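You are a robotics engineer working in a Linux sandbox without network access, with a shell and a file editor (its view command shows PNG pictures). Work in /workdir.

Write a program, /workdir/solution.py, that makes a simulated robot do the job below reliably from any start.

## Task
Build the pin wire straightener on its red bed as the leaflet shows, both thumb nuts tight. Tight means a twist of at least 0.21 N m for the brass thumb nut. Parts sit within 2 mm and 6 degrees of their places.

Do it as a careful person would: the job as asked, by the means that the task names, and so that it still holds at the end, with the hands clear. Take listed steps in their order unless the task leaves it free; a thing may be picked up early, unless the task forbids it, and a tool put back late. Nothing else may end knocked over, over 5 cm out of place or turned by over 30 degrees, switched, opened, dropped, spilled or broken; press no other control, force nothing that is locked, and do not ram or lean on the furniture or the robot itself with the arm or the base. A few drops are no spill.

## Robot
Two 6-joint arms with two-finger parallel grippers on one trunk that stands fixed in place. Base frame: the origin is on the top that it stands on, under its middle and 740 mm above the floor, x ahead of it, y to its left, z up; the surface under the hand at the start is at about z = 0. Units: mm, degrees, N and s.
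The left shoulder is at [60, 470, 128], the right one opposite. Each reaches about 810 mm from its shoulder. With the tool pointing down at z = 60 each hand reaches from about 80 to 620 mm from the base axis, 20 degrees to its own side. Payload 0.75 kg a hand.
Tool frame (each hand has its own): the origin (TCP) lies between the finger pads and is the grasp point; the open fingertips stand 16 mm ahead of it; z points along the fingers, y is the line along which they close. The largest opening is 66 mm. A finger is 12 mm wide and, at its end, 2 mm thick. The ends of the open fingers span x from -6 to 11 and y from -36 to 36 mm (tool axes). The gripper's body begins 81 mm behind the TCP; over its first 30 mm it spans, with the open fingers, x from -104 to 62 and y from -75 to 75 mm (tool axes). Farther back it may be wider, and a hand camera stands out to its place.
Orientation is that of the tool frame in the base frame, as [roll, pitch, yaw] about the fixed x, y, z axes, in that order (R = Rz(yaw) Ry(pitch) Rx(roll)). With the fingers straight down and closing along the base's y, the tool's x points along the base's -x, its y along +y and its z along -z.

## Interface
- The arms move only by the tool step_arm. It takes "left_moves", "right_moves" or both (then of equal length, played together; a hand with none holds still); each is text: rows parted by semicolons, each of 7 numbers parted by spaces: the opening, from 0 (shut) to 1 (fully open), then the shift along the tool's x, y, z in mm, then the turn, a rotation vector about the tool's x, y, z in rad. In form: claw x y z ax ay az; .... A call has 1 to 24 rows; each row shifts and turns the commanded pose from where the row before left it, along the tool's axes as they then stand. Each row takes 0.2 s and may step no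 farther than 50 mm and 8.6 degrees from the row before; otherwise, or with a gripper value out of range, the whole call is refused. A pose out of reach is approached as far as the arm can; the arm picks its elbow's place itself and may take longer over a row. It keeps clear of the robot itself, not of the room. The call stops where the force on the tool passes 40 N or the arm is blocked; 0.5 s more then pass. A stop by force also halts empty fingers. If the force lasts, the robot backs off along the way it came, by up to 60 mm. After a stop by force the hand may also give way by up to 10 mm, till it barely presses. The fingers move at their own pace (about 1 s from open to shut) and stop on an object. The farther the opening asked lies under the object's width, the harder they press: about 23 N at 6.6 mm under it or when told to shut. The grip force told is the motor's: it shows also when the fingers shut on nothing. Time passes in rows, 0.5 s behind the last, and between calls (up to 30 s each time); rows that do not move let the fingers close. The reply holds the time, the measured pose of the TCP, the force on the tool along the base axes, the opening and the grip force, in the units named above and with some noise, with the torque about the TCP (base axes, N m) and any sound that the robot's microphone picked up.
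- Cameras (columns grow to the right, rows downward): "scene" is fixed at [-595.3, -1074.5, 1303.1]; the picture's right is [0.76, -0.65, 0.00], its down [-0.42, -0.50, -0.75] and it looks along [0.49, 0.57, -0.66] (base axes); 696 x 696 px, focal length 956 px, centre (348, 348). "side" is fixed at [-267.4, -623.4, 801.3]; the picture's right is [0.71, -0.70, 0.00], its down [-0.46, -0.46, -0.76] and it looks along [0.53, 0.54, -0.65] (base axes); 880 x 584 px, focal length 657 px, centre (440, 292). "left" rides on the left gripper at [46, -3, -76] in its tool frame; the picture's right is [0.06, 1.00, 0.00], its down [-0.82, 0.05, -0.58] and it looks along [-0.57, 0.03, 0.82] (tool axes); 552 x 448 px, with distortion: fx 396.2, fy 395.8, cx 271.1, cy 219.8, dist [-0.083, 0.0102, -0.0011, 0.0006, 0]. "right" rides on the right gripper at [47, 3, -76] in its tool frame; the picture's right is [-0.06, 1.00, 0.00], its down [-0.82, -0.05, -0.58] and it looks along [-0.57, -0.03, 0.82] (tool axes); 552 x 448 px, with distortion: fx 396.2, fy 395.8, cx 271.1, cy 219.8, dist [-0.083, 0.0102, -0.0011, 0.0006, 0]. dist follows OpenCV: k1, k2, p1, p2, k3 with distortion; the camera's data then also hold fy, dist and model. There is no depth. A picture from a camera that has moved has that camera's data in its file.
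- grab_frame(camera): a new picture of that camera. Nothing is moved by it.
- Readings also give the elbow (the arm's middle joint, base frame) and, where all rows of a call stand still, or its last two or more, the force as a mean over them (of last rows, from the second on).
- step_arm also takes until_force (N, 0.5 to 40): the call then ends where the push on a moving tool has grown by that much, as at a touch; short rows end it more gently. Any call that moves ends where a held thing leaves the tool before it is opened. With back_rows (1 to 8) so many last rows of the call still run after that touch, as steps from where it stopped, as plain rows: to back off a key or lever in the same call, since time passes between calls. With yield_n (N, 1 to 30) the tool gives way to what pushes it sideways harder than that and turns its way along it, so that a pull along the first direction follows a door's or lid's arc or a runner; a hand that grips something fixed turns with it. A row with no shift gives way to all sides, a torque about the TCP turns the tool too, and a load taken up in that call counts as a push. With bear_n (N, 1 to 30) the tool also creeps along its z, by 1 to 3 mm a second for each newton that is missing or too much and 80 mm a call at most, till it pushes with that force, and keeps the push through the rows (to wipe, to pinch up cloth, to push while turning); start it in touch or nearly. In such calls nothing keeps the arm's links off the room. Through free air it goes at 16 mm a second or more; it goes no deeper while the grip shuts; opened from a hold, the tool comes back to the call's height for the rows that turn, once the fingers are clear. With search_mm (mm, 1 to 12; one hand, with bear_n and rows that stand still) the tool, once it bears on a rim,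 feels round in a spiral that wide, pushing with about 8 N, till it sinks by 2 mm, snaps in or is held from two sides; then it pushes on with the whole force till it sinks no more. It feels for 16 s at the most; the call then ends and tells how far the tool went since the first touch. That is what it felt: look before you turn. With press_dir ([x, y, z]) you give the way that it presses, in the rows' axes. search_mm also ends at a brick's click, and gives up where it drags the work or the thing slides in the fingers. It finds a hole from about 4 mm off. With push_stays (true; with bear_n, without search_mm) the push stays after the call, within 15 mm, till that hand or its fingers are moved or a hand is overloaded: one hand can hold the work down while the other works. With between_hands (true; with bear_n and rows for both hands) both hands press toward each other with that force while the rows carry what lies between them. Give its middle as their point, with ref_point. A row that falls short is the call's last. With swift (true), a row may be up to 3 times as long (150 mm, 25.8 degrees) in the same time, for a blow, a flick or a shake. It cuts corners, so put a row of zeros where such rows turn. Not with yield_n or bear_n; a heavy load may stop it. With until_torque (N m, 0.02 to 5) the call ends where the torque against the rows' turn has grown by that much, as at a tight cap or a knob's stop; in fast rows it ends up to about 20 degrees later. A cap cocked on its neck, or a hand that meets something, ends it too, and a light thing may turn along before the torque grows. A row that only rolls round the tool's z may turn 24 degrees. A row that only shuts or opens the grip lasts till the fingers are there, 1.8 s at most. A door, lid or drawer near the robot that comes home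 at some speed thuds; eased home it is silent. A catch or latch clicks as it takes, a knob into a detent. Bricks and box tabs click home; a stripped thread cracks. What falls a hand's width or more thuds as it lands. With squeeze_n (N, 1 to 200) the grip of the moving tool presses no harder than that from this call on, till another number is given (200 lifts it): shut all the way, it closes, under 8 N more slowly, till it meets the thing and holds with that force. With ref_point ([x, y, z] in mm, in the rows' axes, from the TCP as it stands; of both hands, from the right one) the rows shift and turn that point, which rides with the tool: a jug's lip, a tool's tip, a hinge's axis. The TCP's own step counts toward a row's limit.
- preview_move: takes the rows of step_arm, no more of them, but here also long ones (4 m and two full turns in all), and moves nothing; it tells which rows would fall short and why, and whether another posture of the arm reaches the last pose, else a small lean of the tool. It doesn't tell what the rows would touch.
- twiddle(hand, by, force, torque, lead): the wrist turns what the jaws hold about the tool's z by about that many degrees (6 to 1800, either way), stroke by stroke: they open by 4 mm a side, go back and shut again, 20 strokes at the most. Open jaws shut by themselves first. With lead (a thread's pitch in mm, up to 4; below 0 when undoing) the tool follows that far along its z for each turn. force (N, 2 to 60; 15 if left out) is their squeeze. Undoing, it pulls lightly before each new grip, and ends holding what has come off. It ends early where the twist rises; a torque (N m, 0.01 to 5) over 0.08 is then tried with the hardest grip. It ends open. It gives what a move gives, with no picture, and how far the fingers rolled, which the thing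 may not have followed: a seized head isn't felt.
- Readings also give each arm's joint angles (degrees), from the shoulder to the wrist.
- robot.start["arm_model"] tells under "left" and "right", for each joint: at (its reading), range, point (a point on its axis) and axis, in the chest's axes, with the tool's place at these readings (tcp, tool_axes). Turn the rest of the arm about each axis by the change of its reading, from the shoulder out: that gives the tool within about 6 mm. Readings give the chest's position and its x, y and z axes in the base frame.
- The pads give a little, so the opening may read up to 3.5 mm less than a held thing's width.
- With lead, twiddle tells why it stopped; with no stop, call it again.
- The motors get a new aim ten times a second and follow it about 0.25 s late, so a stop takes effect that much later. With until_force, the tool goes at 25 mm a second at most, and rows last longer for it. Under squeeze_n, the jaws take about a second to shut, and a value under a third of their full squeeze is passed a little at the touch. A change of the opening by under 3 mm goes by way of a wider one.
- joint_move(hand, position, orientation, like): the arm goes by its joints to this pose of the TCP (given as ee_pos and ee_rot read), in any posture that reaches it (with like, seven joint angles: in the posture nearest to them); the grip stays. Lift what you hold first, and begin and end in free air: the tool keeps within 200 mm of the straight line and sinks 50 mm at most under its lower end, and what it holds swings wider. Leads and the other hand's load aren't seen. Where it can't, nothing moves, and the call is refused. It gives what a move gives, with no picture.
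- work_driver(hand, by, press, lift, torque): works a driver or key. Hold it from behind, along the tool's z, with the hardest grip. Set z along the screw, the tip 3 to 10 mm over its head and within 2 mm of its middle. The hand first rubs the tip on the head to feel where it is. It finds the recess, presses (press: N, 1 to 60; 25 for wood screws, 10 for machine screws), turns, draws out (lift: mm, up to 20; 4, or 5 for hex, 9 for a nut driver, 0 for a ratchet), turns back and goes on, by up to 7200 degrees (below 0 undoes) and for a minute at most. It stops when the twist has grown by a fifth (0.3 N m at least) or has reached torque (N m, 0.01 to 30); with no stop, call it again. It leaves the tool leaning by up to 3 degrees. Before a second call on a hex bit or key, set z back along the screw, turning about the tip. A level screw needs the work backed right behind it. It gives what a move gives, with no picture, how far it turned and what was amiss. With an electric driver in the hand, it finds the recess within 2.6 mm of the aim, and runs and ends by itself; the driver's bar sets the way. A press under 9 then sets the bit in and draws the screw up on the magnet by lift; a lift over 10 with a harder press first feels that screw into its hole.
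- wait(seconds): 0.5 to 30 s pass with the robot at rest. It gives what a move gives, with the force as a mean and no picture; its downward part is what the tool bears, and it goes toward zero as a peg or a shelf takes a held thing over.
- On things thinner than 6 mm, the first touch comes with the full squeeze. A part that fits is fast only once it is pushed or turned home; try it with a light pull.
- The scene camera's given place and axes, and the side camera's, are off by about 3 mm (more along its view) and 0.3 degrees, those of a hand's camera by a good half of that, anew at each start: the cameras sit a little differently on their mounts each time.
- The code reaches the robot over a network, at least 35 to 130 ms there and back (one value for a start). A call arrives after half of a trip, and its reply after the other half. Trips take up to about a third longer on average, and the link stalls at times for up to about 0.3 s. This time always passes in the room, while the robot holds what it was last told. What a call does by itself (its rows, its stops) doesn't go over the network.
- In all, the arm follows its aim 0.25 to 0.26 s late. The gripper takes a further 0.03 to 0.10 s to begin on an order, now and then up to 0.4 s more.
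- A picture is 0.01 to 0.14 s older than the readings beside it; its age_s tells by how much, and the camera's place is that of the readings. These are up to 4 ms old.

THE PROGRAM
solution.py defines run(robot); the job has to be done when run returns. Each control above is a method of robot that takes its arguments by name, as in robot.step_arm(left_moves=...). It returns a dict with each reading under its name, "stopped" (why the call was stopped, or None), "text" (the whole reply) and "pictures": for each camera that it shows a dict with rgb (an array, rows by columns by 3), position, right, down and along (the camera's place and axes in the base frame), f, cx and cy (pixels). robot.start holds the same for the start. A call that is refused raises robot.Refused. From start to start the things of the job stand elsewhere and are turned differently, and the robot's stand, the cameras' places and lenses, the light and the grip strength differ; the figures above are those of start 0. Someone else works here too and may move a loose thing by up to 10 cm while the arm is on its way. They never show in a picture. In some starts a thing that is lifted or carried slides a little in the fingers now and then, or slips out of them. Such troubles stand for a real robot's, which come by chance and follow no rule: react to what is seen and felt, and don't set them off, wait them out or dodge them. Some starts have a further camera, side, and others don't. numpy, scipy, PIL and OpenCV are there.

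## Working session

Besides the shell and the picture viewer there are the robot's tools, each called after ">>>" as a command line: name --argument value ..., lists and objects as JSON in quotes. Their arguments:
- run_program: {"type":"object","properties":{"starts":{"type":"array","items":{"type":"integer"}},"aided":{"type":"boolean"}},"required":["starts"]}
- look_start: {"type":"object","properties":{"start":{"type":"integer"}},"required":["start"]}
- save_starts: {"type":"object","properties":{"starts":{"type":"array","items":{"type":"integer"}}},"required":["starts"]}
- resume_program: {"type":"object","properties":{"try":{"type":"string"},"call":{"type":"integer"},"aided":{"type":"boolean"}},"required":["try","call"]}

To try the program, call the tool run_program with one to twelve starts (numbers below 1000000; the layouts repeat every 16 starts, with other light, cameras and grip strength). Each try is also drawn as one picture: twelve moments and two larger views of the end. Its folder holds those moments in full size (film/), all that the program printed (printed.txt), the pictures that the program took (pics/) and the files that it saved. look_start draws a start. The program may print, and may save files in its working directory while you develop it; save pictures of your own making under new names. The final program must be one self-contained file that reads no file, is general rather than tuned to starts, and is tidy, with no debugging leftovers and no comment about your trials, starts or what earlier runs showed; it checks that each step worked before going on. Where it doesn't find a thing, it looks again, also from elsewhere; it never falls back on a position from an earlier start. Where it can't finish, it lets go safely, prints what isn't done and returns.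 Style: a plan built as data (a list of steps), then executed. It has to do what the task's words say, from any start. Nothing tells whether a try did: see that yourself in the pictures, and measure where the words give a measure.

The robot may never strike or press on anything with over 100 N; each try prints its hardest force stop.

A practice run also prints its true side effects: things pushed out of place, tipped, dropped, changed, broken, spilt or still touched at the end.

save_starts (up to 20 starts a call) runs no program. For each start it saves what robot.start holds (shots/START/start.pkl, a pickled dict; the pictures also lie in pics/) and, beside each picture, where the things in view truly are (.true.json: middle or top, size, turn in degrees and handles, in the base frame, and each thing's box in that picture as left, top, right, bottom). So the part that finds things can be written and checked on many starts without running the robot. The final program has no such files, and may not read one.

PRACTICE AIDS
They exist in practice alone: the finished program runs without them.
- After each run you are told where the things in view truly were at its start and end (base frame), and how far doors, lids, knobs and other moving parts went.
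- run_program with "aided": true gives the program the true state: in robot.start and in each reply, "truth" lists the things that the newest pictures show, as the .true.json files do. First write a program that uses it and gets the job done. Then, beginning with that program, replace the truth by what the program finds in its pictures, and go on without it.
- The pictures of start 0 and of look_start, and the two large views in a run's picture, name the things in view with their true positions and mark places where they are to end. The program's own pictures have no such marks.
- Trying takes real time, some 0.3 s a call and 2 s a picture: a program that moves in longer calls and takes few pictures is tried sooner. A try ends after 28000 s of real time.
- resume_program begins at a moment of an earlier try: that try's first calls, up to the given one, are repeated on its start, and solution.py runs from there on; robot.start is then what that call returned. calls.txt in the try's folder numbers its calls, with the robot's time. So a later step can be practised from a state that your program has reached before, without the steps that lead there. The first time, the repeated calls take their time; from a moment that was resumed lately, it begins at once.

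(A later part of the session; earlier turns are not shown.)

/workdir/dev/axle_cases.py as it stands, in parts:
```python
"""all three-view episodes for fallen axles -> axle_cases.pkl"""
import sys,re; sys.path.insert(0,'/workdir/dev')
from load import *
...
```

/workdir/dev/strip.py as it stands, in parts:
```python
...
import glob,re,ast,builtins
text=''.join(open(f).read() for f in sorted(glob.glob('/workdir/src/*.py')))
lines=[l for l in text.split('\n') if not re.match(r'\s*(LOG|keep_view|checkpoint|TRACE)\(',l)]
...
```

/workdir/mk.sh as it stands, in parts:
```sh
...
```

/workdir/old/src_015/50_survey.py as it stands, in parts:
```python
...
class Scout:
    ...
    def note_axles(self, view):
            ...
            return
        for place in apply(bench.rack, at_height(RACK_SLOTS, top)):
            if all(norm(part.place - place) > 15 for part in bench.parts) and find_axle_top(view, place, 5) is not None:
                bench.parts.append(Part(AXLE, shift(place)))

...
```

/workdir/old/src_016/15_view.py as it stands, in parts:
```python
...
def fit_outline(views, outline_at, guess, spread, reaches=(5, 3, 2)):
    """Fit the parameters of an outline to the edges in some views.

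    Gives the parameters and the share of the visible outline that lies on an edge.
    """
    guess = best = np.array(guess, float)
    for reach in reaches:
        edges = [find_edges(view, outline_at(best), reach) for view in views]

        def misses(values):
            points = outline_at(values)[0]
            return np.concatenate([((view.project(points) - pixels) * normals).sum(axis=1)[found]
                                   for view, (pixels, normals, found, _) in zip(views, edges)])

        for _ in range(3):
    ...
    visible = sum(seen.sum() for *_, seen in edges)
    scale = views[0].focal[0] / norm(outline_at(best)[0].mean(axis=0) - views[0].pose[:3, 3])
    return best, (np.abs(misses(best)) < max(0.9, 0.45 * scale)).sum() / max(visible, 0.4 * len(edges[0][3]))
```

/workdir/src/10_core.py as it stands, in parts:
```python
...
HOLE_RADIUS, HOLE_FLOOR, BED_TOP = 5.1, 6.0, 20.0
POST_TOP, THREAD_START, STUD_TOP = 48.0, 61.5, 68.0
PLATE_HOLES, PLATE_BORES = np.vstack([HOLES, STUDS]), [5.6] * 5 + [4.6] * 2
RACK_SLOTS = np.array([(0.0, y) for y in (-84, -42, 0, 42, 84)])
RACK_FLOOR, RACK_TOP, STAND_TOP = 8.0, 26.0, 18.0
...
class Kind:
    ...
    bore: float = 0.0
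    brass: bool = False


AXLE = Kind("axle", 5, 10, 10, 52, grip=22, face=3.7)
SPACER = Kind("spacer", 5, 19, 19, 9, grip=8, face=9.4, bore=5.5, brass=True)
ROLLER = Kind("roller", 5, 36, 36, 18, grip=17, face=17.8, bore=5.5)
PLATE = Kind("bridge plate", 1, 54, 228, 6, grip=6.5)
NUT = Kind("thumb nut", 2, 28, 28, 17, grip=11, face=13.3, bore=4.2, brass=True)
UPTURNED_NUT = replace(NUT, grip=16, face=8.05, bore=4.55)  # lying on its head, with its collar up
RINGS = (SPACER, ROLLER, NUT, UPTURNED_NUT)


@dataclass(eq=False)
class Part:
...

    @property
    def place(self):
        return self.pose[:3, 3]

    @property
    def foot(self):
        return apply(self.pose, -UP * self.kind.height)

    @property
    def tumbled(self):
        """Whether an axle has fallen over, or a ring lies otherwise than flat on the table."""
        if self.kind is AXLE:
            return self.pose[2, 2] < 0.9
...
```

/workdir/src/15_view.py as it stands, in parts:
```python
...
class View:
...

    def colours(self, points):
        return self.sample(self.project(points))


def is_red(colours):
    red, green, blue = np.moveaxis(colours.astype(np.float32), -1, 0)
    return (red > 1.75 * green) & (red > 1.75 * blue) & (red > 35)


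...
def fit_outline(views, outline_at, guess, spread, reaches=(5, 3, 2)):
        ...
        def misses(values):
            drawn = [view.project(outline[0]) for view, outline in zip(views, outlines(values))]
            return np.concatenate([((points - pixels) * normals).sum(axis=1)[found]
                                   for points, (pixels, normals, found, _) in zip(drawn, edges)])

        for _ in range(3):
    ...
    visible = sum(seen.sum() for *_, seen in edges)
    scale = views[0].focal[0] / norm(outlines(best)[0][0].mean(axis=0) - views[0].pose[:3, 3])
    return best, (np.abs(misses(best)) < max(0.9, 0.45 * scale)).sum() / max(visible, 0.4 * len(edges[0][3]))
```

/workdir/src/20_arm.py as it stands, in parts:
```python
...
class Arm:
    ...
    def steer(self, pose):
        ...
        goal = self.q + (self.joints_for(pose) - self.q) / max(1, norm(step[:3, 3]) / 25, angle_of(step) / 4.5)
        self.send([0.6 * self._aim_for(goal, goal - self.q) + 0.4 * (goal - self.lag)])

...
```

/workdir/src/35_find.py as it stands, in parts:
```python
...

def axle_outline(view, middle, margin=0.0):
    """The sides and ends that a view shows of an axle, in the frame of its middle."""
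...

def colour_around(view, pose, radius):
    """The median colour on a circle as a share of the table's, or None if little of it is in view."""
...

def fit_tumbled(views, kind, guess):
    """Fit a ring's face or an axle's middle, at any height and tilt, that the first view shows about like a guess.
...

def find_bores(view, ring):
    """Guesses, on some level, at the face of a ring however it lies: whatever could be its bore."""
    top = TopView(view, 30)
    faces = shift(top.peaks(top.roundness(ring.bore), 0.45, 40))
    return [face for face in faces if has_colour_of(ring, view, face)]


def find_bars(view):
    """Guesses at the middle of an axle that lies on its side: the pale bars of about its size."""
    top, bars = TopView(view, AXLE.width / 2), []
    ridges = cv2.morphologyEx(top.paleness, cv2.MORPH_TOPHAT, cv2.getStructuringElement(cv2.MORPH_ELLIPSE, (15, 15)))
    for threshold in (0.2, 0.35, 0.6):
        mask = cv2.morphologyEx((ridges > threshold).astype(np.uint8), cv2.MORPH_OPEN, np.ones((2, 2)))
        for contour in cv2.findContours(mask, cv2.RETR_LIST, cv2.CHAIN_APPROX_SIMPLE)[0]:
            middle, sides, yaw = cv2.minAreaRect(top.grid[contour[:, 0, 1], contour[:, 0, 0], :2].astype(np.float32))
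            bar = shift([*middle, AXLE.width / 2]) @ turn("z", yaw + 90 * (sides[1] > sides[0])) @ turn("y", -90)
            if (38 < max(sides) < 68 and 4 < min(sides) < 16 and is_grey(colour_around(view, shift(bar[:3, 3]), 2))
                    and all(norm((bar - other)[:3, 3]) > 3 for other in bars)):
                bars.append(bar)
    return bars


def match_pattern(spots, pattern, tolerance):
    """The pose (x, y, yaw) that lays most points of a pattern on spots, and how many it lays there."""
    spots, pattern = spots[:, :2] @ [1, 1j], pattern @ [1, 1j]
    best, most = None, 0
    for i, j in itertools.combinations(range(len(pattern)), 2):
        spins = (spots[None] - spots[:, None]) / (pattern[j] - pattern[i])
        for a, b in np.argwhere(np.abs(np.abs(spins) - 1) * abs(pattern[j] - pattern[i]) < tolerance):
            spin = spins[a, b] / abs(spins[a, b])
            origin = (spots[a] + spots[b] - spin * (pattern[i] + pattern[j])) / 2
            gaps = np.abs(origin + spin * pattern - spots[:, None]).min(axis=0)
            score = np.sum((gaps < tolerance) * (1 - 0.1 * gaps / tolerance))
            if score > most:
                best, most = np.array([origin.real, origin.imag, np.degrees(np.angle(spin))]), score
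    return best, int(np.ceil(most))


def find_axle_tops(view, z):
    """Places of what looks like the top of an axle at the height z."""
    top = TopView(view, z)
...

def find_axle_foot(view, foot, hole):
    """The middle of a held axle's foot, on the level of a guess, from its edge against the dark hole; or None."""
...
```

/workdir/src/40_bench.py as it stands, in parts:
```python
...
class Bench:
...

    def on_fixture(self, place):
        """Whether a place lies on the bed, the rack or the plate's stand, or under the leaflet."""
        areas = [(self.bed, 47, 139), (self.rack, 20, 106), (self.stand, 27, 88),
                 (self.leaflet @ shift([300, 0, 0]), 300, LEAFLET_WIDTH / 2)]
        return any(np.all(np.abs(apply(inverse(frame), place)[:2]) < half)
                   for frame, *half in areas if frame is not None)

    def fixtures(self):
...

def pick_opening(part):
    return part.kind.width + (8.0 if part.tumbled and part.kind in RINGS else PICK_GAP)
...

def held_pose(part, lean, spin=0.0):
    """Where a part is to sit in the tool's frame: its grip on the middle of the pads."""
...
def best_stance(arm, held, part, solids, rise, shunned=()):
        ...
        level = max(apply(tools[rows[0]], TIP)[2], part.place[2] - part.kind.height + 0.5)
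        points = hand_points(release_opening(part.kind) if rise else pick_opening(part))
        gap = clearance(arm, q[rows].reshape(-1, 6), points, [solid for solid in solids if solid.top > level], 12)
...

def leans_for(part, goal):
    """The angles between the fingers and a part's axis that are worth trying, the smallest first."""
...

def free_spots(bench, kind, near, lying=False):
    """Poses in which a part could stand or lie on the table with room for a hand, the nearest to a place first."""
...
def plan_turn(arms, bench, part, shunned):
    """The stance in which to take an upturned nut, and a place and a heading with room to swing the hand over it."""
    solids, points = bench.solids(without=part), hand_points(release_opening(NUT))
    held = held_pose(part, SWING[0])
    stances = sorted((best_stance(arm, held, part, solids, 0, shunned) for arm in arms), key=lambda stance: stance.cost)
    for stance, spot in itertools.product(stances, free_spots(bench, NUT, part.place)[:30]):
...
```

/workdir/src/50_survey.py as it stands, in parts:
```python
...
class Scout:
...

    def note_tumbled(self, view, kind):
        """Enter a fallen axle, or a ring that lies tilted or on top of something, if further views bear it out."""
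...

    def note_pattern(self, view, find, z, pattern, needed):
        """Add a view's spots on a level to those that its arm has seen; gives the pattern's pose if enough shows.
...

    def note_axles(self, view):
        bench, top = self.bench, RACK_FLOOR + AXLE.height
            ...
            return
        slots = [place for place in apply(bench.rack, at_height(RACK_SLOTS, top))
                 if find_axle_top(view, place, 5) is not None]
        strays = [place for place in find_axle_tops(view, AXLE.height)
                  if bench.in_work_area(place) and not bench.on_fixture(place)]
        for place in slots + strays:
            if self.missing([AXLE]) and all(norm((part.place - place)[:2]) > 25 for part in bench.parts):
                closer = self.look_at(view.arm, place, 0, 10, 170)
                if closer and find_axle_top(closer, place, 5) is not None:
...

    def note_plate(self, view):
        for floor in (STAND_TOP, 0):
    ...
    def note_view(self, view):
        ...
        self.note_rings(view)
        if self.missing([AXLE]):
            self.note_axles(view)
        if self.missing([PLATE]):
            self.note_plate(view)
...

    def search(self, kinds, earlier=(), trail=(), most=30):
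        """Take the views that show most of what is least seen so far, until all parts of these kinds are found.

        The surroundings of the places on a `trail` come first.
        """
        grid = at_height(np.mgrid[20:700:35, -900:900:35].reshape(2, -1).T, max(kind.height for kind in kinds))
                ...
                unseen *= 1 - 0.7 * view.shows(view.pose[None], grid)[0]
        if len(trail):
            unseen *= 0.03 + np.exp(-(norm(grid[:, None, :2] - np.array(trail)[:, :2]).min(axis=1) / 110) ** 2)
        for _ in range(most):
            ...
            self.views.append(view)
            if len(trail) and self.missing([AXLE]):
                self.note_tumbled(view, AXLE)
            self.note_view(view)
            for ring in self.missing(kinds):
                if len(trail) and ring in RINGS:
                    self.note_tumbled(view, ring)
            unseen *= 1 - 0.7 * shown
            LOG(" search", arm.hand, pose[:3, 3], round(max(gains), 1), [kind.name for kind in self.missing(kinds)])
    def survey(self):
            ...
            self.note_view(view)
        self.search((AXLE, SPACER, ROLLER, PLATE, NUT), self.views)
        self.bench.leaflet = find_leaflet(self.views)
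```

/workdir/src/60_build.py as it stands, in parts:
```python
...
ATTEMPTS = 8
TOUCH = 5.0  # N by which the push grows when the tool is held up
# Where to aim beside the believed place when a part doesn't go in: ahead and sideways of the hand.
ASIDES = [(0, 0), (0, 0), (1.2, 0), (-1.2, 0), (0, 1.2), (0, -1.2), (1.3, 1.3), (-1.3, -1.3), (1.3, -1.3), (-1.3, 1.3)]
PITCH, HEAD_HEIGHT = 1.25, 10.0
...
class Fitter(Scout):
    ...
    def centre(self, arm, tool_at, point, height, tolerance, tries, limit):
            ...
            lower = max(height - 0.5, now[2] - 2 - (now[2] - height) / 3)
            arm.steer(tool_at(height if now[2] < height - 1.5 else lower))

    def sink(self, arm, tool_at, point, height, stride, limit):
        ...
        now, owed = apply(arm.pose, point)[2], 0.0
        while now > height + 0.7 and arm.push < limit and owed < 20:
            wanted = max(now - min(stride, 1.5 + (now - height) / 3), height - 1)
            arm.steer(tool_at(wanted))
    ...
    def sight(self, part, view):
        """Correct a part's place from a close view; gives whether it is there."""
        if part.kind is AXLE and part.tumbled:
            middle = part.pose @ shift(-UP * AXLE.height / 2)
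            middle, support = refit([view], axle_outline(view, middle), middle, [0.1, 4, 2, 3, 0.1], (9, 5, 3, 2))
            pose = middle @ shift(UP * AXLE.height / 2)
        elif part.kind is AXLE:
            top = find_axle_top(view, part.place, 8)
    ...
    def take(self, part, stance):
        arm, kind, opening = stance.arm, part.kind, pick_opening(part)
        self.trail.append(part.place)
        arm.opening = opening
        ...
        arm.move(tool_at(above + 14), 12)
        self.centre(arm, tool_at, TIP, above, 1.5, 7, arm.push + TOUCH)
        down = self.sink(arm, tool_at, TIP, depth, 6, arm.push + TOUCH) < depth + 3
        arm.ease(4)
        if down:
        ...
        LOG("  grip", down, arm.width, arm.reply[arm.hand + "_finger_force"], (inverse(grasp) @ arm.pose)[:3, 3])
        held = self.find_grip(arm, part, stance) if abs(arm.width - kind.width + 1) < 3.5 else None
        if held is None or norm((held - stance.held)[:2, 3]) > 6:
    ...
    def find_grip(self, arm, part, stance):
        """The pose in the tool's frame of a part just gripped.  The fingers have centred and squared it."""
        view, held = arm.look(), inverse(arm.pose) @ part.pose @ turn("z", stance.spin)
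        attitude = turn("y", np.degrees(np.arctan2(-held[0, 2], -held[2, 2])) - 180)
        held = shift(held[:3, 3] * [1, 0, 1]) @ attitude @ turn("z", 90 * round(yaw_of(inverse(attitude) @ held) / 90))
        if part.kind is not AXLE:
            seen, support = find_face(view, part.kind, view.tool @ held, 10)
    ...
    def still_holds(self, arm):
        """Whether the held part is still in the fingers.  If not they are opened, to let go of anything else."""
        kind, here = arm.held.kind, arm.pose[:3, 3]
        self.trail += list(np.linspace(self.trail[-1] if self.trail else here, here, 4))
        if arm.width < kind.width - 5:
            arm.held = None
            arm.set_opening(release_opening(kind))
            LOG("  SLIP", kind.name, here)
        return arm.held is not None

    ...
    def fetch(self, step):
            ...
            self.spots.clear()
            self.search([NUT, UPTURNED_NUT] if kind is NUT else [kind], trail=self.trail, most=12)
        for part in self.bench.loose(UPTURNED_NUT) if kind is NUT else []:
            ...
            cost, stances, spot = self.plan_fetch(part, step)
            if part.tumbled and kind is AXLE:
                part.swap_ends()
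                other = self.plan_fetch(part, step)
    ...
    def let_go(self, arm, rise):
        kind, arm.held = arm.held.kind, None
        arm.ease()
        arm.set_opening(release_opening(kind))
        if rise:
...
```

```bash
cd /workdir; diff -r src old/src_023 && echo src-same; cat dev/sub.py; cat > /tmp/e1.py <<'E'
import sys; sys.path.insert(0,'/workdir/dev')
from sub import sub
S='/workdir/src/'
sub(S+'10_core.py',
('''POST_TOP, THREAD_START, STUD_TOP = 48.0, 61.5, 68.0
''','''POST_TOP, THREAD_START, STUD_TOP = 48.0, 61.5, 68.0
PITCH, HEAD_HEIGHT = 1.25, 10.0  # of the thumb nuts
'''),
('''    brass: bool = False

''','''    brass: bool = False

    @property
    def barrel(self):
        """The length of a round part's thickest stretch, from its top face on."""
        return HEAD_HEIGHT if self is NUT else self.height

    @property
    def hue(self):
        """Weights of the logarithms of red, green and blue that tell the part from the table."""
        return np.array([0, 1, -1] if self.brass else [-1, 0, 1])

'''),
('''    @property
    def tumbled(self):
        """Whether an axle has fallen over, or a ring lies otherwise than flat on the table."""
        if self.kind is AXLE:
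            return self.pose[2, 2] < 0.9
        return self.kind in RINGS and (self.pose[2, 2] < 0.997 or abs(self.place[2] - self.kind.height) > 3)
''','''    @property
    def lying(self):
        """Whether an axle lies on its side or a ring on its rim.  The part's x then points upward."""
        return self.pose[2, 2] < (0.9 if self.kind is AXLE else 0.5)

    @property
    def tumbled(self):
        """Whether an axle has fallen over, or a ring lies otherwise than flat on the table."""
        if self.kind in RINGS:
            return self.pose[2, 2] < 0.997 or abs(self.place[2] - self.kind.height) > 3
        return self.lying
'''))
sub(S+'15_view.py',
('''    def colours(self, points):
        return self.sample(self.project(points))
''','''    def colours(self, points):
        return self.sample(self.project(points))

    def tones(self, points):
        """Like colours, as logarithms of their shares of the table's."""
        colours, seen = self.colours(points)
        return np.log((colours + 6) / self.tint), seen
'''))
s=open(S+'35_find.py').read()
a=s.index('def axle_outline'); b=s.index('def colour_around'); s=s[:a]+s[b:]
a=s.index('def fit_tumbled'); b=s.index('def find_bars')
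s=s[:a]+'''def find_bores(view, ring):
    """Guesses, on some level, at the face of a ring that is tilted or raised: whatever could be its bore."""
    top = TopView(view, 30)
    faces = shift(top.peaks(top.roundness(ring.bore), 0.45, 40))
    return [face for face in faces if has_colour_of(ring, view, face)]


def fit_tilted(views, ring, guess):
    """Fit a ring's face, at any height and tilt, that the first view shows about like a guess.

    Gives its pose and the share of its edges that were found.
    """
    def refined(pose):
        def moved(v):
            return pose @ nudge(v[:3], [*v[3:], 0])

        values, support = fit_outline(views, lambda v: apply(moved(v), face_outline(ring)), np.zeros(5),
                                      np.array([3, 3, 5, 8, 8]), (3, 2, 2))
        return moved(values), support

    pixel, tilts = views[0].project(guess[:3, 3]), np.arange(-42, 43, 7)
    places = np.vstack([views[0].on_level(pixel, z) for z in np.arange(min(ring.height, ring.width / 2) - 4, 88, 2.5)])
    attitudes = (turn("x", tilts)[:, None] @ turn("y", tilts)).reshape(-1, 4, 4)
    poses, contrast = (shift(places)[:, None] @ attitudes).reshape(-1, 4, 4), 0
    edges = [circles(np.zeros((2, 3)), [ring.face + margin, ring.bore + margin], 20)[0] for margin in (-0.9, 0.9)]
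    for view in views:
        (inner, seen), (outer, _) = (view.tones(apply(poses, edge)) for edge in edges)
        contrast = contrast + (np.minimum(norm(inner - outer), 0.35) * seen).sum(axis=1)
    return max(map(refined, poses[np.argsort(-contrast)[:4]]), key=lambda fit: fit[1])


def silhouette(view, kind, middles, margin):
    """Points `margin` outside of what a view shows of a round part's barrel, for each of some poses of its middle."""
    x, y, z = np.moveaxis(apply(inverse(middles), view.pose[:3, 3]), -1, 0)
    arc = np.linspace(-1, 1, int(kind.width / 3)) * (25 if kind is AXLE else 75)
    end = apply(turn("z", arc), [-kind.face - margin, 0, kind.barrel / 2 + margin])
    side = [0, kind.width / 2 + margin, 0] + UP * np.linspace(-0.42, 0.42, int(kind.barrel / 4))[:, None] * kind.barrel
    facing = middles @ turn("z", np.degrees(np.arctan2(y, x))) @ turn("x", 180 * (z < 0))
    return apply(facing, np.vstack([end, side, -end, -side]))


def stands_out(views, kind, middles):
    """For each of some poses of a round part's middle, how well its silhouette shows in its colour, from 0 to 1."""
    total = count = 0
    for view in views:
        (inner, seen), (outer, _) = (view.tones(silhouette(view, kind, middles, margin)) for margin in (-1.5, 1))
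        # A roller's faces mirror the table, so that only their shade sets them off.
        coloured = 1 if kind is ROLLER else np.clip(inner @ kind.hue / 0.15, 0, 1)
        by_hue = np.clip((inner - outer) @ kind.hue / 0.3, 0, 1)
        by_shade = coloured * np.minimum(norm(inner - outer) / (0.4 if kind is ROLLER else 0.6), 1)
        total, count = total + ((by_hue + by_shade) / 2 * seen).sum(axis=1), count + seen.sum(axis=1)
    return total / np.maximum(count, 0.85 * len(views) * seen.shape[1])


def fit_silhouette(views, kind, middles, spread):
    """Vary the best of some poses of a part's middle by ever smaller shifts and tilts; gives the best and its score."""
    chance = np.random.default_rng(0)
    for scale in (1, 1, 0.7, 0.5, 0.3, 0.2):
        best = middles[np.argsort(-stands_out(views, kind, middles))[:10]]
        steps = chance.normal(size=(40, len(best), 5)) * spread * scale
        steps[0] = 0
        middles = (best @ shift(steps[..., :3]) @ turn("x", steps[..., 3]) @ turn("y", steps[..., 4])).reshape(-1, 4, 4)
    scores = stands_out(views, kind, middles)
    return middles[scores.argmax()], scores.max()


def fit_lying(views, kind, guess):
    """Fit the middle of a part on its side, at any height, that the first view shows about where a guess is."""
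    pixel = views[0].project(guess[:3, 3])
    places = np.vstack([views[0].on_level(pixel, kind.width / 2 + z) for z in range(0, 46, 3)])
    attitudes = turn("z", np.arange(0, 180, 7.5))[:, None] @ turn("y", np.arange(60, 121, 10))
    middles = (shift(places)[:, None] @ attitudes.reshape(-1, 4, 4)).reshape(-1, 4, 4)
    return fit_silhouette(views, kind, middles, [2, 2.5, 2.5, 4, 4])


def lying_pose(views, kind, middle):
    """The pose of a part on its side with this middle.  Close above the table, the bed or the rack it lies level."""
    x, y, z = middle[:3, 2] * np.copysign(1, -middle[2, 2])
    height, tilt = middle[2, 3], np.degrees(np.arcsin(z))
    level = min(kind.width / 2 + np.array([0, BED_TOP, RACK_TOP]), key=lambda level: abs(height - level))
    if abs(height - level) < 0.2 * kind.width + 2 and abs(tilt) < 10:
        height, tilt = level, 0
    middle = shift(at_height(middle[:3, 3], height)) @ turn("z", np.degrees(np.arctan2(-y, -x))) @ turn("y", tilt - 90)
    ends = middle @ turn("x", [0, 180]) @ shift(UP * kind.barrel / 2)
    if kind is NUT:
        collars = apply(ends, circle(5, 1 - NUT.height)[0])
        return ends[sum(view.tones(collars)[0] @ kind.hue for view in views).sum(axis=1).argmax()]
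    return ends[0]


def find_patches(view, ring):
    """Guesses at the middle of a ring that lies on its rim: the patches of its colour and about its size."""
    top = TopView(view, ring.width / 2)
    tones, seen = view.tones(top.grid)
    coloured, size = (np.clip(tones @ ring.hue / 0.3, 0, 1) * seen).astype(np.float32), ring.width / top.step
    score = cv2.GaussianBlur(coloured, (0, 0), 0.2 * size) - cv2.GaussianBlur(coloured, (0, 0), 0.6 * size)
    return list(shift(top.peaks(score, 0.3, 20)))


'''+s[b:]
open(S+'35_find.py','w').write(s)
sub(S+'35_find.py',
('def find_bars(view):','def find_bars(view, axle):'),
('''    top, bars = TopView(view, AXLE.width / 2), []''','''    top, bars = TopView(view, axle.width / 2), []'''),
('''            middle, sides, yaw = cv2.minAreaRect(top.grid[contour[:, 0, 1], contour[:, 0, 0], :2].astype(np.float32))
            bar = shift([*middle, AXLE.width / 2]) @ turn("z", yaw + 90 * (sides[1] > sides[0])) @ turn("y", -90)
            if (38 < max(sides) < 68 and 4 < min(sides) < 16 and is_grey(colour_around(view, shift(bar[:3, 3]), 2))
''','''            middle, sides, _ = cv2.minAreaRect(top.grid[contour[:, 0, 1], contour[:, 0, 0], :2].astype(np.float32))
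            bar = shift([*middle, axle.width / 2])
            if (38 < max(sides) < 68 and 4 < min(sides) < 16 and is_grey(colour_around(view, bar, 2))
'''),
('''def find_axle_foot(''','''def locate_axle_top(view, others, spot):
    """Where two other views agree that a standing axle's top is, which a view shows at a spot; or None."""
    best, least = None, 2.0
    for z in np.arange(AXLE.height - 2, AXLE.height + RACK_TOP + 3):
        tops = [find_axle_top(other, view.on_level(view.project(spot), z)[0], 5) for other in others]
        if all(top is not None for top in tops) and norm(tops[0] - tops[1]) < least:
            best, least = np.mean(tops, axis=0), norm(tops[0] - tops[1])
    return best


def find_axle_foot('''))
E
python3 /tmp/e1.py; grep -n "def fit_outline" -A12 src/15_view.py | head -20
```

```text
src-same
def sub(p,*pairs):
    s=open(p).read()
    for a,b in pairs:
        if isinstance(a,tuple):
            assert s.count(a[0])==1 and s.count(a[1])==1,(p,a,s.count(a[0]),s.count(a[1]))
            i,j=s.index(a[0]),s.index(a[1]); s=s[:i]+b+s[j:]
        else:
            assert s.count(a)==1,(p,a,s.count(a)); s=s.replace(a,b)
    open(p,'w').write(s)
129:def fit_outline(views, outline_at, guess, spread, reaches=(5, 3, 2)):
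130-    """Fit the parameters of an outline, or of one outline for each view, to the edges in some views.
131-
132-    Gives the parameters and the share of the visible outline that lies on an edge.
133-    """
134-    def outlines(values):
135-        outline = outline_at(values)
136-        return outline if outline.ndim == 4 else [outline] * len(views)
137-
138-    guess = best = np.array(guess, float)
139-    for reach in reaches:
140-        edges = [find_edges(view, outline, reach) for view, outline in zip(views, outlines(best))]
141-
```

```bash
cd /workdir; cat > /tmp/e2.py <<'E'
import sys; sys.path.insert(0,'/workdir/dev')
from sub import sub
S='/workdir/src/'
sub(S+'35_find.py',('np.copysign(1, -middle[2, 2])','np.copysign(1, middle[2, 2])'))
sub(S+'15_view.py',
('''    """Fit the parameters of an outline, or of one outline for each view, to the edges in some views.

    Gives the parameters and the share of the visible outline that lies on an edge.
    """
    def outlines(values):
        outline = outline_at(values)
        return outline if outline.ndim == 4 else [outline] * len(views)

''','''    """Fit the parameters of an outline to the edges in some views.

    Gives the parameters and the share of the visible outline that lies on an edge.
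    """
'''),
('[find_edges(view, outline, reach) for view, outline in zip(views, outlines(best))]','[find_edges(view, outline_at(best), reach) for view in views]'),
('''            drawn = [view.project(outline[0]) for view, outline in zip(views, outlines(values))]
            return np.concatenate([((points - pixels) * normals).sum(axis=1)[found]
                                   for points, (pixels, normals, found, _) in zip(drawn, edges)])
''','''            points = outline_at(values)[0]
            return np.concatenate([((view.project(points) - pixels) * normals).sum(axis=1)[found]
                                   for view, (pixels, normals, found, _) in zip(views, edges)])
'''),
('norm(outlines(best)[0][0].mean','norm(outline_at(best)[0].mean'))
sub(S+'40_bench.py',
('''    def on_fixture(self, place):
        """Whether a place lies on the bed, the rack or the plate's stand, or under the leaflet."""
        areas = [(self.bed, 47, 139), (self.rack, 20, 106), (self.stand, 27, 88),
                 (self.leaflet @ shift([300, 0, 0]), 300, LEAFLET_WIDTH / 2)]
        return any(np.all(np.abs(apply(inverse(frame), place)[:2]) < half)
                   for frame, *half in areas if frame is not None)
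''','''    def under_leaflet(self, place):
        """Whether a place lies under or behind the leaflet, as its drawings of the parts seem to."""
        x, y, _ = apply(inverse(self.leaflet), place)
        return x > 8 and abs(y) < LEAFLET_WIDTH / 2

    def on_fixture(self, place):
        """Whether a place lies on the bed, the rack or the plate's stand, or under the leaflet."""
        areas = [(self.bed, 47, 139), (self.rack, 20, 106), (self.stand, 27, 88)]
        return self.under_leaflet(place) or any(np.all(np.abs(apply(inverse(frame), place)[:2]) < half)
                                                for frame, *half in areas if frame is not None)
'''),
(('def pick_opening(part):','def held_pose('),'''def span(kind, held):
    """How far a part keeps the fingers apart when it has this pose in the tool's frame."""
    return kind.height if abs(held[1, 2]) > 0.9 else kind.width


def pick_opening(part, held):
    return span(part.kind, held) + (8.0 if part.tumbled and part.kind in RINGS else PICK_GAP)


def release_opening(kind, held):
    return span(kind, held) + (5.0 if kind is ROLLER else PICK_GAP)


'''),
('hand_points(release_opening(part.kind) if rise else pick_opening(part))','hand_points(release_opening(part.kind, held) if rise else pick_opening(part, held))'),
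(('def leans_for(part, goal):','def free_spots('),'''def grips_for(part, goal):
    """The poses in the tool's frame that are worth trying for a part, each after its cost, the cheapest first."""
    leans, spins, by_ends = sorted(range(-45, 41, 5), key=abs), [0], []
    if part.kind is PLATE:
        # Leaning more, the fingers hold the plate by their corners alone and it tips.
        leans, spins = (0, 5, -5, 10, -10, 15, 20), (90, -90)
    elif part.kind is AXLE and part.lying and goal[2, 2] > 0.9:
        # Taken at a slant, a fallen axle is stood up by a quarter turn.
        leans = -40, -45, -50, 55
    elif part.kind is AXLE and part.lying:
        # Where it has rolled against something, only its ends are free.
        leans = -70, 70, -90, 90
        by_ends = [(25, shift(TIP + [aside, -AXLE.height / 2, -3]) @ turn("x", 90)) for aside in (0, 3, -3)]
    return [(0.2 * abs(lean), held_pose(part, lean, spin)) for lean in leans for spin in spins] + by_ends


def plan_transfer(arms, bench, part, goal, rise, shunned=()):
    """The cheapest pair of stances in which one arm takes a part and leaves it at a goal, and its cost."""
    solids, best, least = bench.solids(without=part), None, np.inf
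    for cost, held in grips_for(part, goal):
        if least < cost + 11:
            break
        for arm in arms:
            take = best_stance(arm, held, part, solids, 0, shunned)
            if cost + take.cost + 4 < least:
                leave = best_stance(arm, held, Part(part.kind, goal), solids, rise)
                if cost + take.cost + leave.cost < least:
                    best, least = (take, leave), cost + take.cost + leave.cost
    return best, least


'''),
('''    solids, points = bench.solids(without=part), hand_points(release_opening(NUT))
    held = held_pose(part, SWING[0])
''','''    solids, held = bench.solids(without=part), held_pose(part, SWING[0])
    points = hand_points(release_opening(NUT, held))
'''))
sub(S+'50_survey.py',
(('    def note_tumbled(self, view, kind):','    def note_pattern('),'''    def is_new(self, view, kind, place):
        """Whether a view shows a place in the work area where the map has no part of this kind."""
        pixel, bench = view.project(place), self.bench
        known = [apply(part.pose, -UP * kind.height * share) for part in bench.parts if part.kind.name == kind.name
                 for share in (0, 0.25, 0.5, 0.75)]
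        return (bench.in_work_area(place) and not bench.under_leaflet(place)
                and all(norm(view.on_level(pixel, other[2])[0] - other) > max(9, kind.width / 2) for other in known))

    def look_closer(self, view, place):
        """Two close views of a place from different sides, as far as the arm gets there."""
        return list(filter(None, [self.look_at(view.arm, place, turned, 0, 180) for turned in (45, -45)]))

    def find_tumbled(self, view, kind, find, fit):
        """The first fit to a view's guesses that further views bear out: those views and the pose, or None."""
        for guess in find(view, kind):
            pose, support = fit([view], kind, guess) if self.is_new(view, kind, guess[:3, 3]) else (guess, 0)
            LOG("  tumbled?", fit.__name__, pose[:3, 3], pose[:3, 2], support)
            if support > 0.65 and self.is_new(view, kind, pose[:3, 3]):
                views = [view, *self.look_closer(view, pose[:3, 3])]
                pose, support = fit(views, kind, guess)
                LOG("  tumbled!", pose[:3, 3], pose[:3, 2], support, len(views))
                keep_view("tumbled_" + kind.name, views[-1], part=pose)
                if len(views) > 1 and support > 0.62 and self.is_new(view, kind, pose[:3, 3]):
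                    return views, pose
        return None

    def note_lying(self, view, kind):
        """Enter an axle that lies on its side, or a ring on its rim."""
        found = self.find_tumbled(view, kind, find_bars if kind is AXLE else find_patches, fit_lying)
        if found:
            self.bench.parts.append(Part(kind, lying_pose(kind, *found)))

    def note_tilted(self, view, ring):
        """Enter a ring that lies tilted or on top of something."""
        found = self.find_tumbled(view, ring, find_bores, fit_tilted)
        if found:
            self.bench.parts.append(Part(ring, found[1]))

    def note_standing(self, view, axle):
        """Enter an axle that stands on its end, on the table or on top of something."""
        for spot in find_axle_tops(view, axle.height + RACK_TOP / 2):
            if self.is_new(view, axle, spot):
                closer = self.look_closer(view, spot)
                top = locate_axle_top(view, closer, spot) if len(closer) == 2 else None
                LOG("  standing", spot, top)
                if top is not None and self.is_new(view, axle, top):
                    self.bench.parts.append(Part(axle, shift(top)))
                    return

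    def note_strays(self, view, kind):
        """Look in a view for a part that has been dropped, however it has come to rest."""
        for note in (self.note_lying, self.note_standing) if kind is AXLE else (self.note_tilted, self.note_lying):
            if self.missing([kind]):
                note(view, kind)

'''),
('''        slots = [place for place in apply(bench.rack, at_height(RACK_SLOTS, top))
                 if find_axle_top(view, place, 5) is not None]
        strays = [place for place in find_axle_tops(view, AXLE.height)
                  if bench.in_work_area(place) and not bench.on_fixture(place)]
        for place in slots + strays:
            if self.missing([AXLE]) and all(norm((part.place - place)[:2]) > 25 for part in bench.parts):
''','''        for place in apply(bench.rack, at_height(RACK_SLOTS, top)):
            if self.missing([AXLE]) and self.is_new(view, AXLE, place) and find_axle_top(view, place, 5) is not None:
'''),
('''            if len(trail) and self.missing([AXLE]):
                self.note_tumbled(view, AXLE)
            self.note_view(view)
            for ring in self.missing(kinds):
                if len(trail) and ring in RINGS:
                    self.note_tumbled(view, ring)
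''','''            self.note_view(view)
            for kind in kinds:
                if len(trail) and kind is not PLATE:
                    self.note_strays(view, kind)
'''))
sub(S+'35_find.py',('def lying_pose(views, kind, middle):','def lying_pose(kind, views, middle):'))
E
python3 /tmp/e2.py; ./mk.sh
```

```text
(no output)
```

```bash
cd /workdir; cat > /tmp/e3.py <<'E'
import sys; sys.path.insert(0,'/workdir/dev')
from sub import sub
S='/workdir/src/'
sub(S+'50_survey.py',
('> max(9, kind.width / 2) for other in known','> 9 for other in known'),
(('    def note_standing(self, view, axle):','    def note_strays('),'''    def note_standing(self, view, axle):
        """Enter an axle that stands on its end: back in the rack, on the table or on top of something."""
        spots, rack = find_axle_tops(view, axle.height + RACK_TOP / 2), self.bench.rack
        for slot in apply(rack, at_height(RACK_SLOTS, RACK_FLOOR + axle.height)) if rack is not None else []:
            spots.insert(0, find_axle_top(view, slot, 5))
        for spot in spots:
            if spot is not None and self.is_new(view, axle, spot):
                closer = self.look_closer(view, spot)
                top = locate_axle_top(view, closer, spot) if len(closer) == 2 else None
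                LOG("  standing", spot, top)
                if top is not None and self.is_new(view, axle, top):
                    self.bench.parts.append(Part(axle, shift(top)))
                    return

'''),
(('    def note_axles(self, view):','    def note_plate(self'),'''    def note_rack(self, view):
        bench, top = self.bench, RACK_FLOOR + AXLE.height
        bench.rack = self.note_pattern(view, find_axle_tops, top, RACK_SLOTS, 5)
        if bench.rack is not None:
            bench.parts += [Part(AXLE, shift(place)) for place in apply(bench.rack, at_height(RACK_SLOTS, top))]

'''),
('''        if self.missing([AXLE]):
            self.note_axles(view)
''','''        if self.bench.rack is None:
            self.note_rack(view)
'''),
('''    def search(self, kinds, earlier=(), trail=(), most=30):
        """Take the views that show most of what is least seen so far, until all parts of these kinds are found.

        The surroundings of the places on a `trail` come first.
        """''','''    def search(self, kinds, most, earlier=(), trail=None):
        """Take the views that show most of what is least seen so far, until all parts of these kinds are found.

        A part that has been lost comes with a `trail`: the surroundings of the places on it are searched first.
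        """'''),
('        if len(trail):\n','        if trail:\n'),
('if len(trail) and kind is not PLATE:','if trail is not None and kind is not PLATE:'),
('self.search((AXLE, SPACER, ROLLER, PLATE, NUT), self.views)','self.search((AXLE, SPACER, ROLLER, PLATE, NUT), 30, earlier=self.views)'),
('''        if self.bench.rack is None:
            self.note_rack(view)
''','''        if self.bench.rack is None and self.missing([AXLE]):
            self.note_rack(view)
'''))
sub(S+'35_find.py',
('''            best, least = np.mean(tops, axis=0), norm(tops[0] - tops[1])
    return best
''','''            best, least = np.mean(tops, axis=0), norm(tops[0] - tops[1])
    return best
'''))
sub(S+'60_build.py',
('PITCH, HEAD_HEIGHT = 1.25, 10.0\n',''),
('''TOUCH = 5.0  # N by which the push grows when the tool is held up
''','''TOUCH = 5.0  # N by which the push grows when the tool is held up
FREE_PUSH = 3.0  # the most that it reads in free air
'''),
('''            arm.steer(tool_at(height if now[2] < height - 1.5 else lower))
''','''            if arm.steer(tool_at(height if now[2] < height - 1.5 else lower))["stopped"]:
                break
'''),
('''        while now > height + 0.7 and arm.push < limit and owed < 20:
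''','''        while now > height + 0.7 and arm.push < limit and owed < 20 and not arm.reply["stopped"]:
'''),
('''        if part.kind is AXLE and part.tumbled:
            middle = part.pose @ shift(-UP * AXLE.height / 2)
            middle, support = refit([view], axle_outline(view, middle), middle, [0.1, 4, 2, 3, 0.1], (9, 5, 3, 2))
            pose = middle @ shift(UP * AXLE.height / 2)
''','''        if part.lying:
            to_middle = shift(-UP * part.kind.barrel / 2)
            middles = part.pose @ to_middle @ shift(np.mgrid[0:1, -12:13:1.5, -6:7:3].reshape(3, -1).T)
            middle, support = fit_silhouette([view], part.kind, middles, [0, 1.5, 1.5, 3, 0])
            pose = middle @ inverse(to_middle)
'''),
('''        arm, kind, opening = stance.arm, part.kind, pick_opening(part)
''','''        arm, kind, opening = stance.arm, part.kind, pick_opening(part, stance.held)
'''),
('''        self.centre(arm, tool_at, TIP, above, 1.5, 7, arm.push + TOUCH)
        down = self.sink(arm, tool_at, TIP, depth, 6, arm.push + TOUCH) < depth + 3
''','''        self.centre(arm, tool_at, TIP, above, 1.5, 7, min(arm.push, FREE_PUSH) + TOUCH)
        down = self.sink(arm, tool_at, TIP, depth, 6, min(arm.push, FREE_PUSH) + TOUCH) < depth + 3
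'''),
('if abs(arm.width - kind.width + 1) < 3.5 else None','if abs(arm.width - span(kind, stance.held) + 1) < 3.5 else None'),
('''        view, held = arm.look(), inverse(arm.pose) @ part.pose @ turn("z", stance.spin)
''','''        view, held = arm.look(), inverse(arm.pose) @ part.pose @ turn("z", stance.spin)
        if span(part.kind, held) > part.kind.width:
            return shift((held - stance.held)[:3, 3] * [0, 0, 1]) @ stance.held
'''),
('''        kind, here = arm.held.kind, arm.pose[:3, 3]
''','''        part, here = arm.held, arm.pose[:3, 3]
'''),
('''        if arm.width < kind.width - 5:
            arm.held = None
            arm.set_opening(release_opening(kind))
            LOG("  SLIP", kind.name, here)
''','''        if arm.width < span(part.kind, part.pose) - 5:
            arm.held = None
            arm.set_opening(release_opening(part.kind, part.pose))
            LOG("  SLIP", part.kind.name, here)
'''),
('trail=self.trail, most=12)','12, trail=self.trail)'),
('            if part.tumbled and kind is AXLE:\n','            if part.lying and kind is not NUT:\n'),
('''        kind, arm.held = arm.held.kind, None
        arm.ease()
        arm.set_opening(release_opening(kind))
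''','''        part, arm.held = arm.held, None
        arm.ease()
        arm.set_opening(release_opening(part.kind, part.pose))
'''),
('''                spots = free_spots(self.bench, kind, arm.pose[:3, 3])[:12]
''','''                spots = free_spots(self.bench, kind, arm.pose[:3, 3], lying=span(kind, arm.held.pose) > kind.width)[:12]
'''))
sub(S+'20_arm.py',('        self.send([0.6 * self._aim_for','        return self.send([0.6 * self._aim_for'))
E
python3 /tmp/e3.py; ./mk.sh; python3 dev/strip.py; grep -n "def sink" -A12 src/60_build.py
```

```text
2114 lines; over 120: 0 max 120
unused top ['put', 'tighten']
71:    def sink(self, arm, tool_at, point, height, stride, limit):
72-        """Lower a point of the tool step by step, until it is at a height or is held up; gives where it ends."""
73-        now, owed = apply(arm.pose, point)[2], 0.0
74-        while now > height + 0.7 and arm.push < limit and owed < 20 and not arm.reply["stopped"]:
75-            wanted = max(now - min(stride, 1.5 + (now - height) / 3), height - 1)
76-            arm.steer(tool_at(wanted))
77-            now = apply(arm.pose, point)[2]
78-            owed = max(0.0, owed + now - wanted)
79-            LOG("   sink", apply(arm.pose, point) - apply(tool_at(height), point), arm.reply[arm.hand + "_contact_force"])
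80-        return now
81-
82-    # Taking
83-
```

```bash
cd /workdir; cat > /tmp/x3.py <<'E'
import sys,time; sys.path.insert(0,'/workdir/dev')
from load import *
C=pickle.load(open('/workdir/axle_cases.pkl','rb')); T=[]; fa=[]
for x in C:
    f=load(x['run'],x['c']); V=list(views(x['run'],f,x['c']-30,x['c']).values())[-3:]
    bars=find_bars(V[0],AXLE)
    if not bars: print('no bar',x['run'],x['c'],bool(x['true'])); continue
    g=min(bars,key=lambda b:norm(V[0].project(b[:3,3])-V[0].project(x['pose'][:3,3])))
    t=time.time(); p1,s1=fit_lying(V[:1],AXLE,g); t=time.time()-t
    p,s=fit_lying(V,AXLE,g); P=lying_pose(AXLE,V,p); new=not f.bench.under_leaflet(p[:3,3])
    if x['true']:
        print(x['run'],x['c'],'%.2f %.2f t%.2f'%(s1,s,t),(p[:3,3]-x['true']['centre']).round(1),round(float(np.degrees(np.arcsin(abs(p[2,2]))))),x['true']['tilt'],P[2,3].round(1),new)
        T.append(crop(V[1],p[:3,3],45,150,f'{s:.2f}',silhouette(V[1],AXLE,p,0)))
    else: fa.append((round(float(s1),2),round(float(s),2),new,crop(V[1],p[:3,3],45,150,f'F{s1:.2f} {s:.2f} {int(new)}',silhouette(V[1],AXLE,p,0))))
fa.sort(key=lambda x:-x[1]); print([x[:3] for x in fa]); sheet(T+[x[3] for x in fa[:8]],8)
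E
time python3 /tmp/x3.py
```

```text
018_start81 119 0.98 0.91 t0.13 [ 1.6 -0.4  0.1] 0 90 5.0 True
018_start84 131 0.95 0.87 t0.13 [ 9.  -4.9  1.4] 0 90 5.0 True
018_start87 133 0.96 0.95 t0.13 [11.4 -1.5  1.2] 4 90 31.0 True
018_start87 151 0.93 0.94 t0.09 [11.5 -1.4  1. ] 2 90 31.0 True
018_start87 163 0.70 0.27 t0.12 [ 227.9 -221.3  -19.2] 42 90 27.1 False
018_start87 178 0.95 0.94 t0.08 [11.6 -1.5  0.5] 1 90 31.0 True
024_start81 144 0.98 0.93 t0.11 [0.1 0.2 1.7] 0 90 5.0 True
024_start81 224 1.00 0.99 t0.10 [ 0.8 -0.3  1.3] 2 90 5.0 True
024_start84 132 0.95 0.93 t0.08 [ 7.6 -4.   3.2] 5 90 5.0 True
024_start84 153 0.92 0.91 t0.11 [ 8.3 -3.3  1.5] 3 90 5.0 True
024_start84 286 0.92 0.86 t0.09 [ 8.7 -5.3 -1. ] 2 90 5.0 True
024_start84 379 0.95 0.89 t0.08 [ 8.2 -4.7  1.2] 4 90 5.0 True
024_start84 449 0.93 0.88 t0.11 [ 7.6 -5.3  0.5] 3 90 5.0 True
024_start87 373 0.76 0.71 t0.08 [11.5 -1.1  2.8] 1 90 5.0 True
024_start87 418 0.89 0.85 t0.10 [11.3 -2.3 -1. ] 39 128 34.5 True
024_start96 247 0.85 0.84 t0.14 [ 0.5  5.2 -0.8] 1 90 5.0 True
024_start96 303 0.85 0.78 t0.13 [-0.   5.8  0.7] 6 90 5.0 True
[(0.93, 0.63, True), (0.85, 0.62, False), (0.97, 0.62, False), (0.82, 0.6, True), (0.86, 0.53, True), (0.59, 0.51, True), (0.75, 0.51, False), (0.9, 0.49, True), (0.69, 0.49, False), (0.62, 0.49, False), (0.71, 0.48, False), (0.7, 0.48, True), (0.74, 0.48, True), (0.6, 0.47, False), (0.53, 0.46, False), (0.48, 0.46, False), (0.97, 0.46, True), (0.68, 0.46, True), (0.42, 0.42, True), (0.79, 0.39, True), (0.8, 0.38, True), (0.95, 0.37, True), (0.76, 0.37, True), (0.79, 0.35, True), (0.8, 0.34, True), (0.42, 0.34, True), (0.78, 0.33, False), (0.47, 0.26, False), (0.46, 0.25, False), (0.45, 0.24, False), (0.47, 0.21, False)]
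real	0m34.068s
user	0m33.482s
sys	0m1.229s
```

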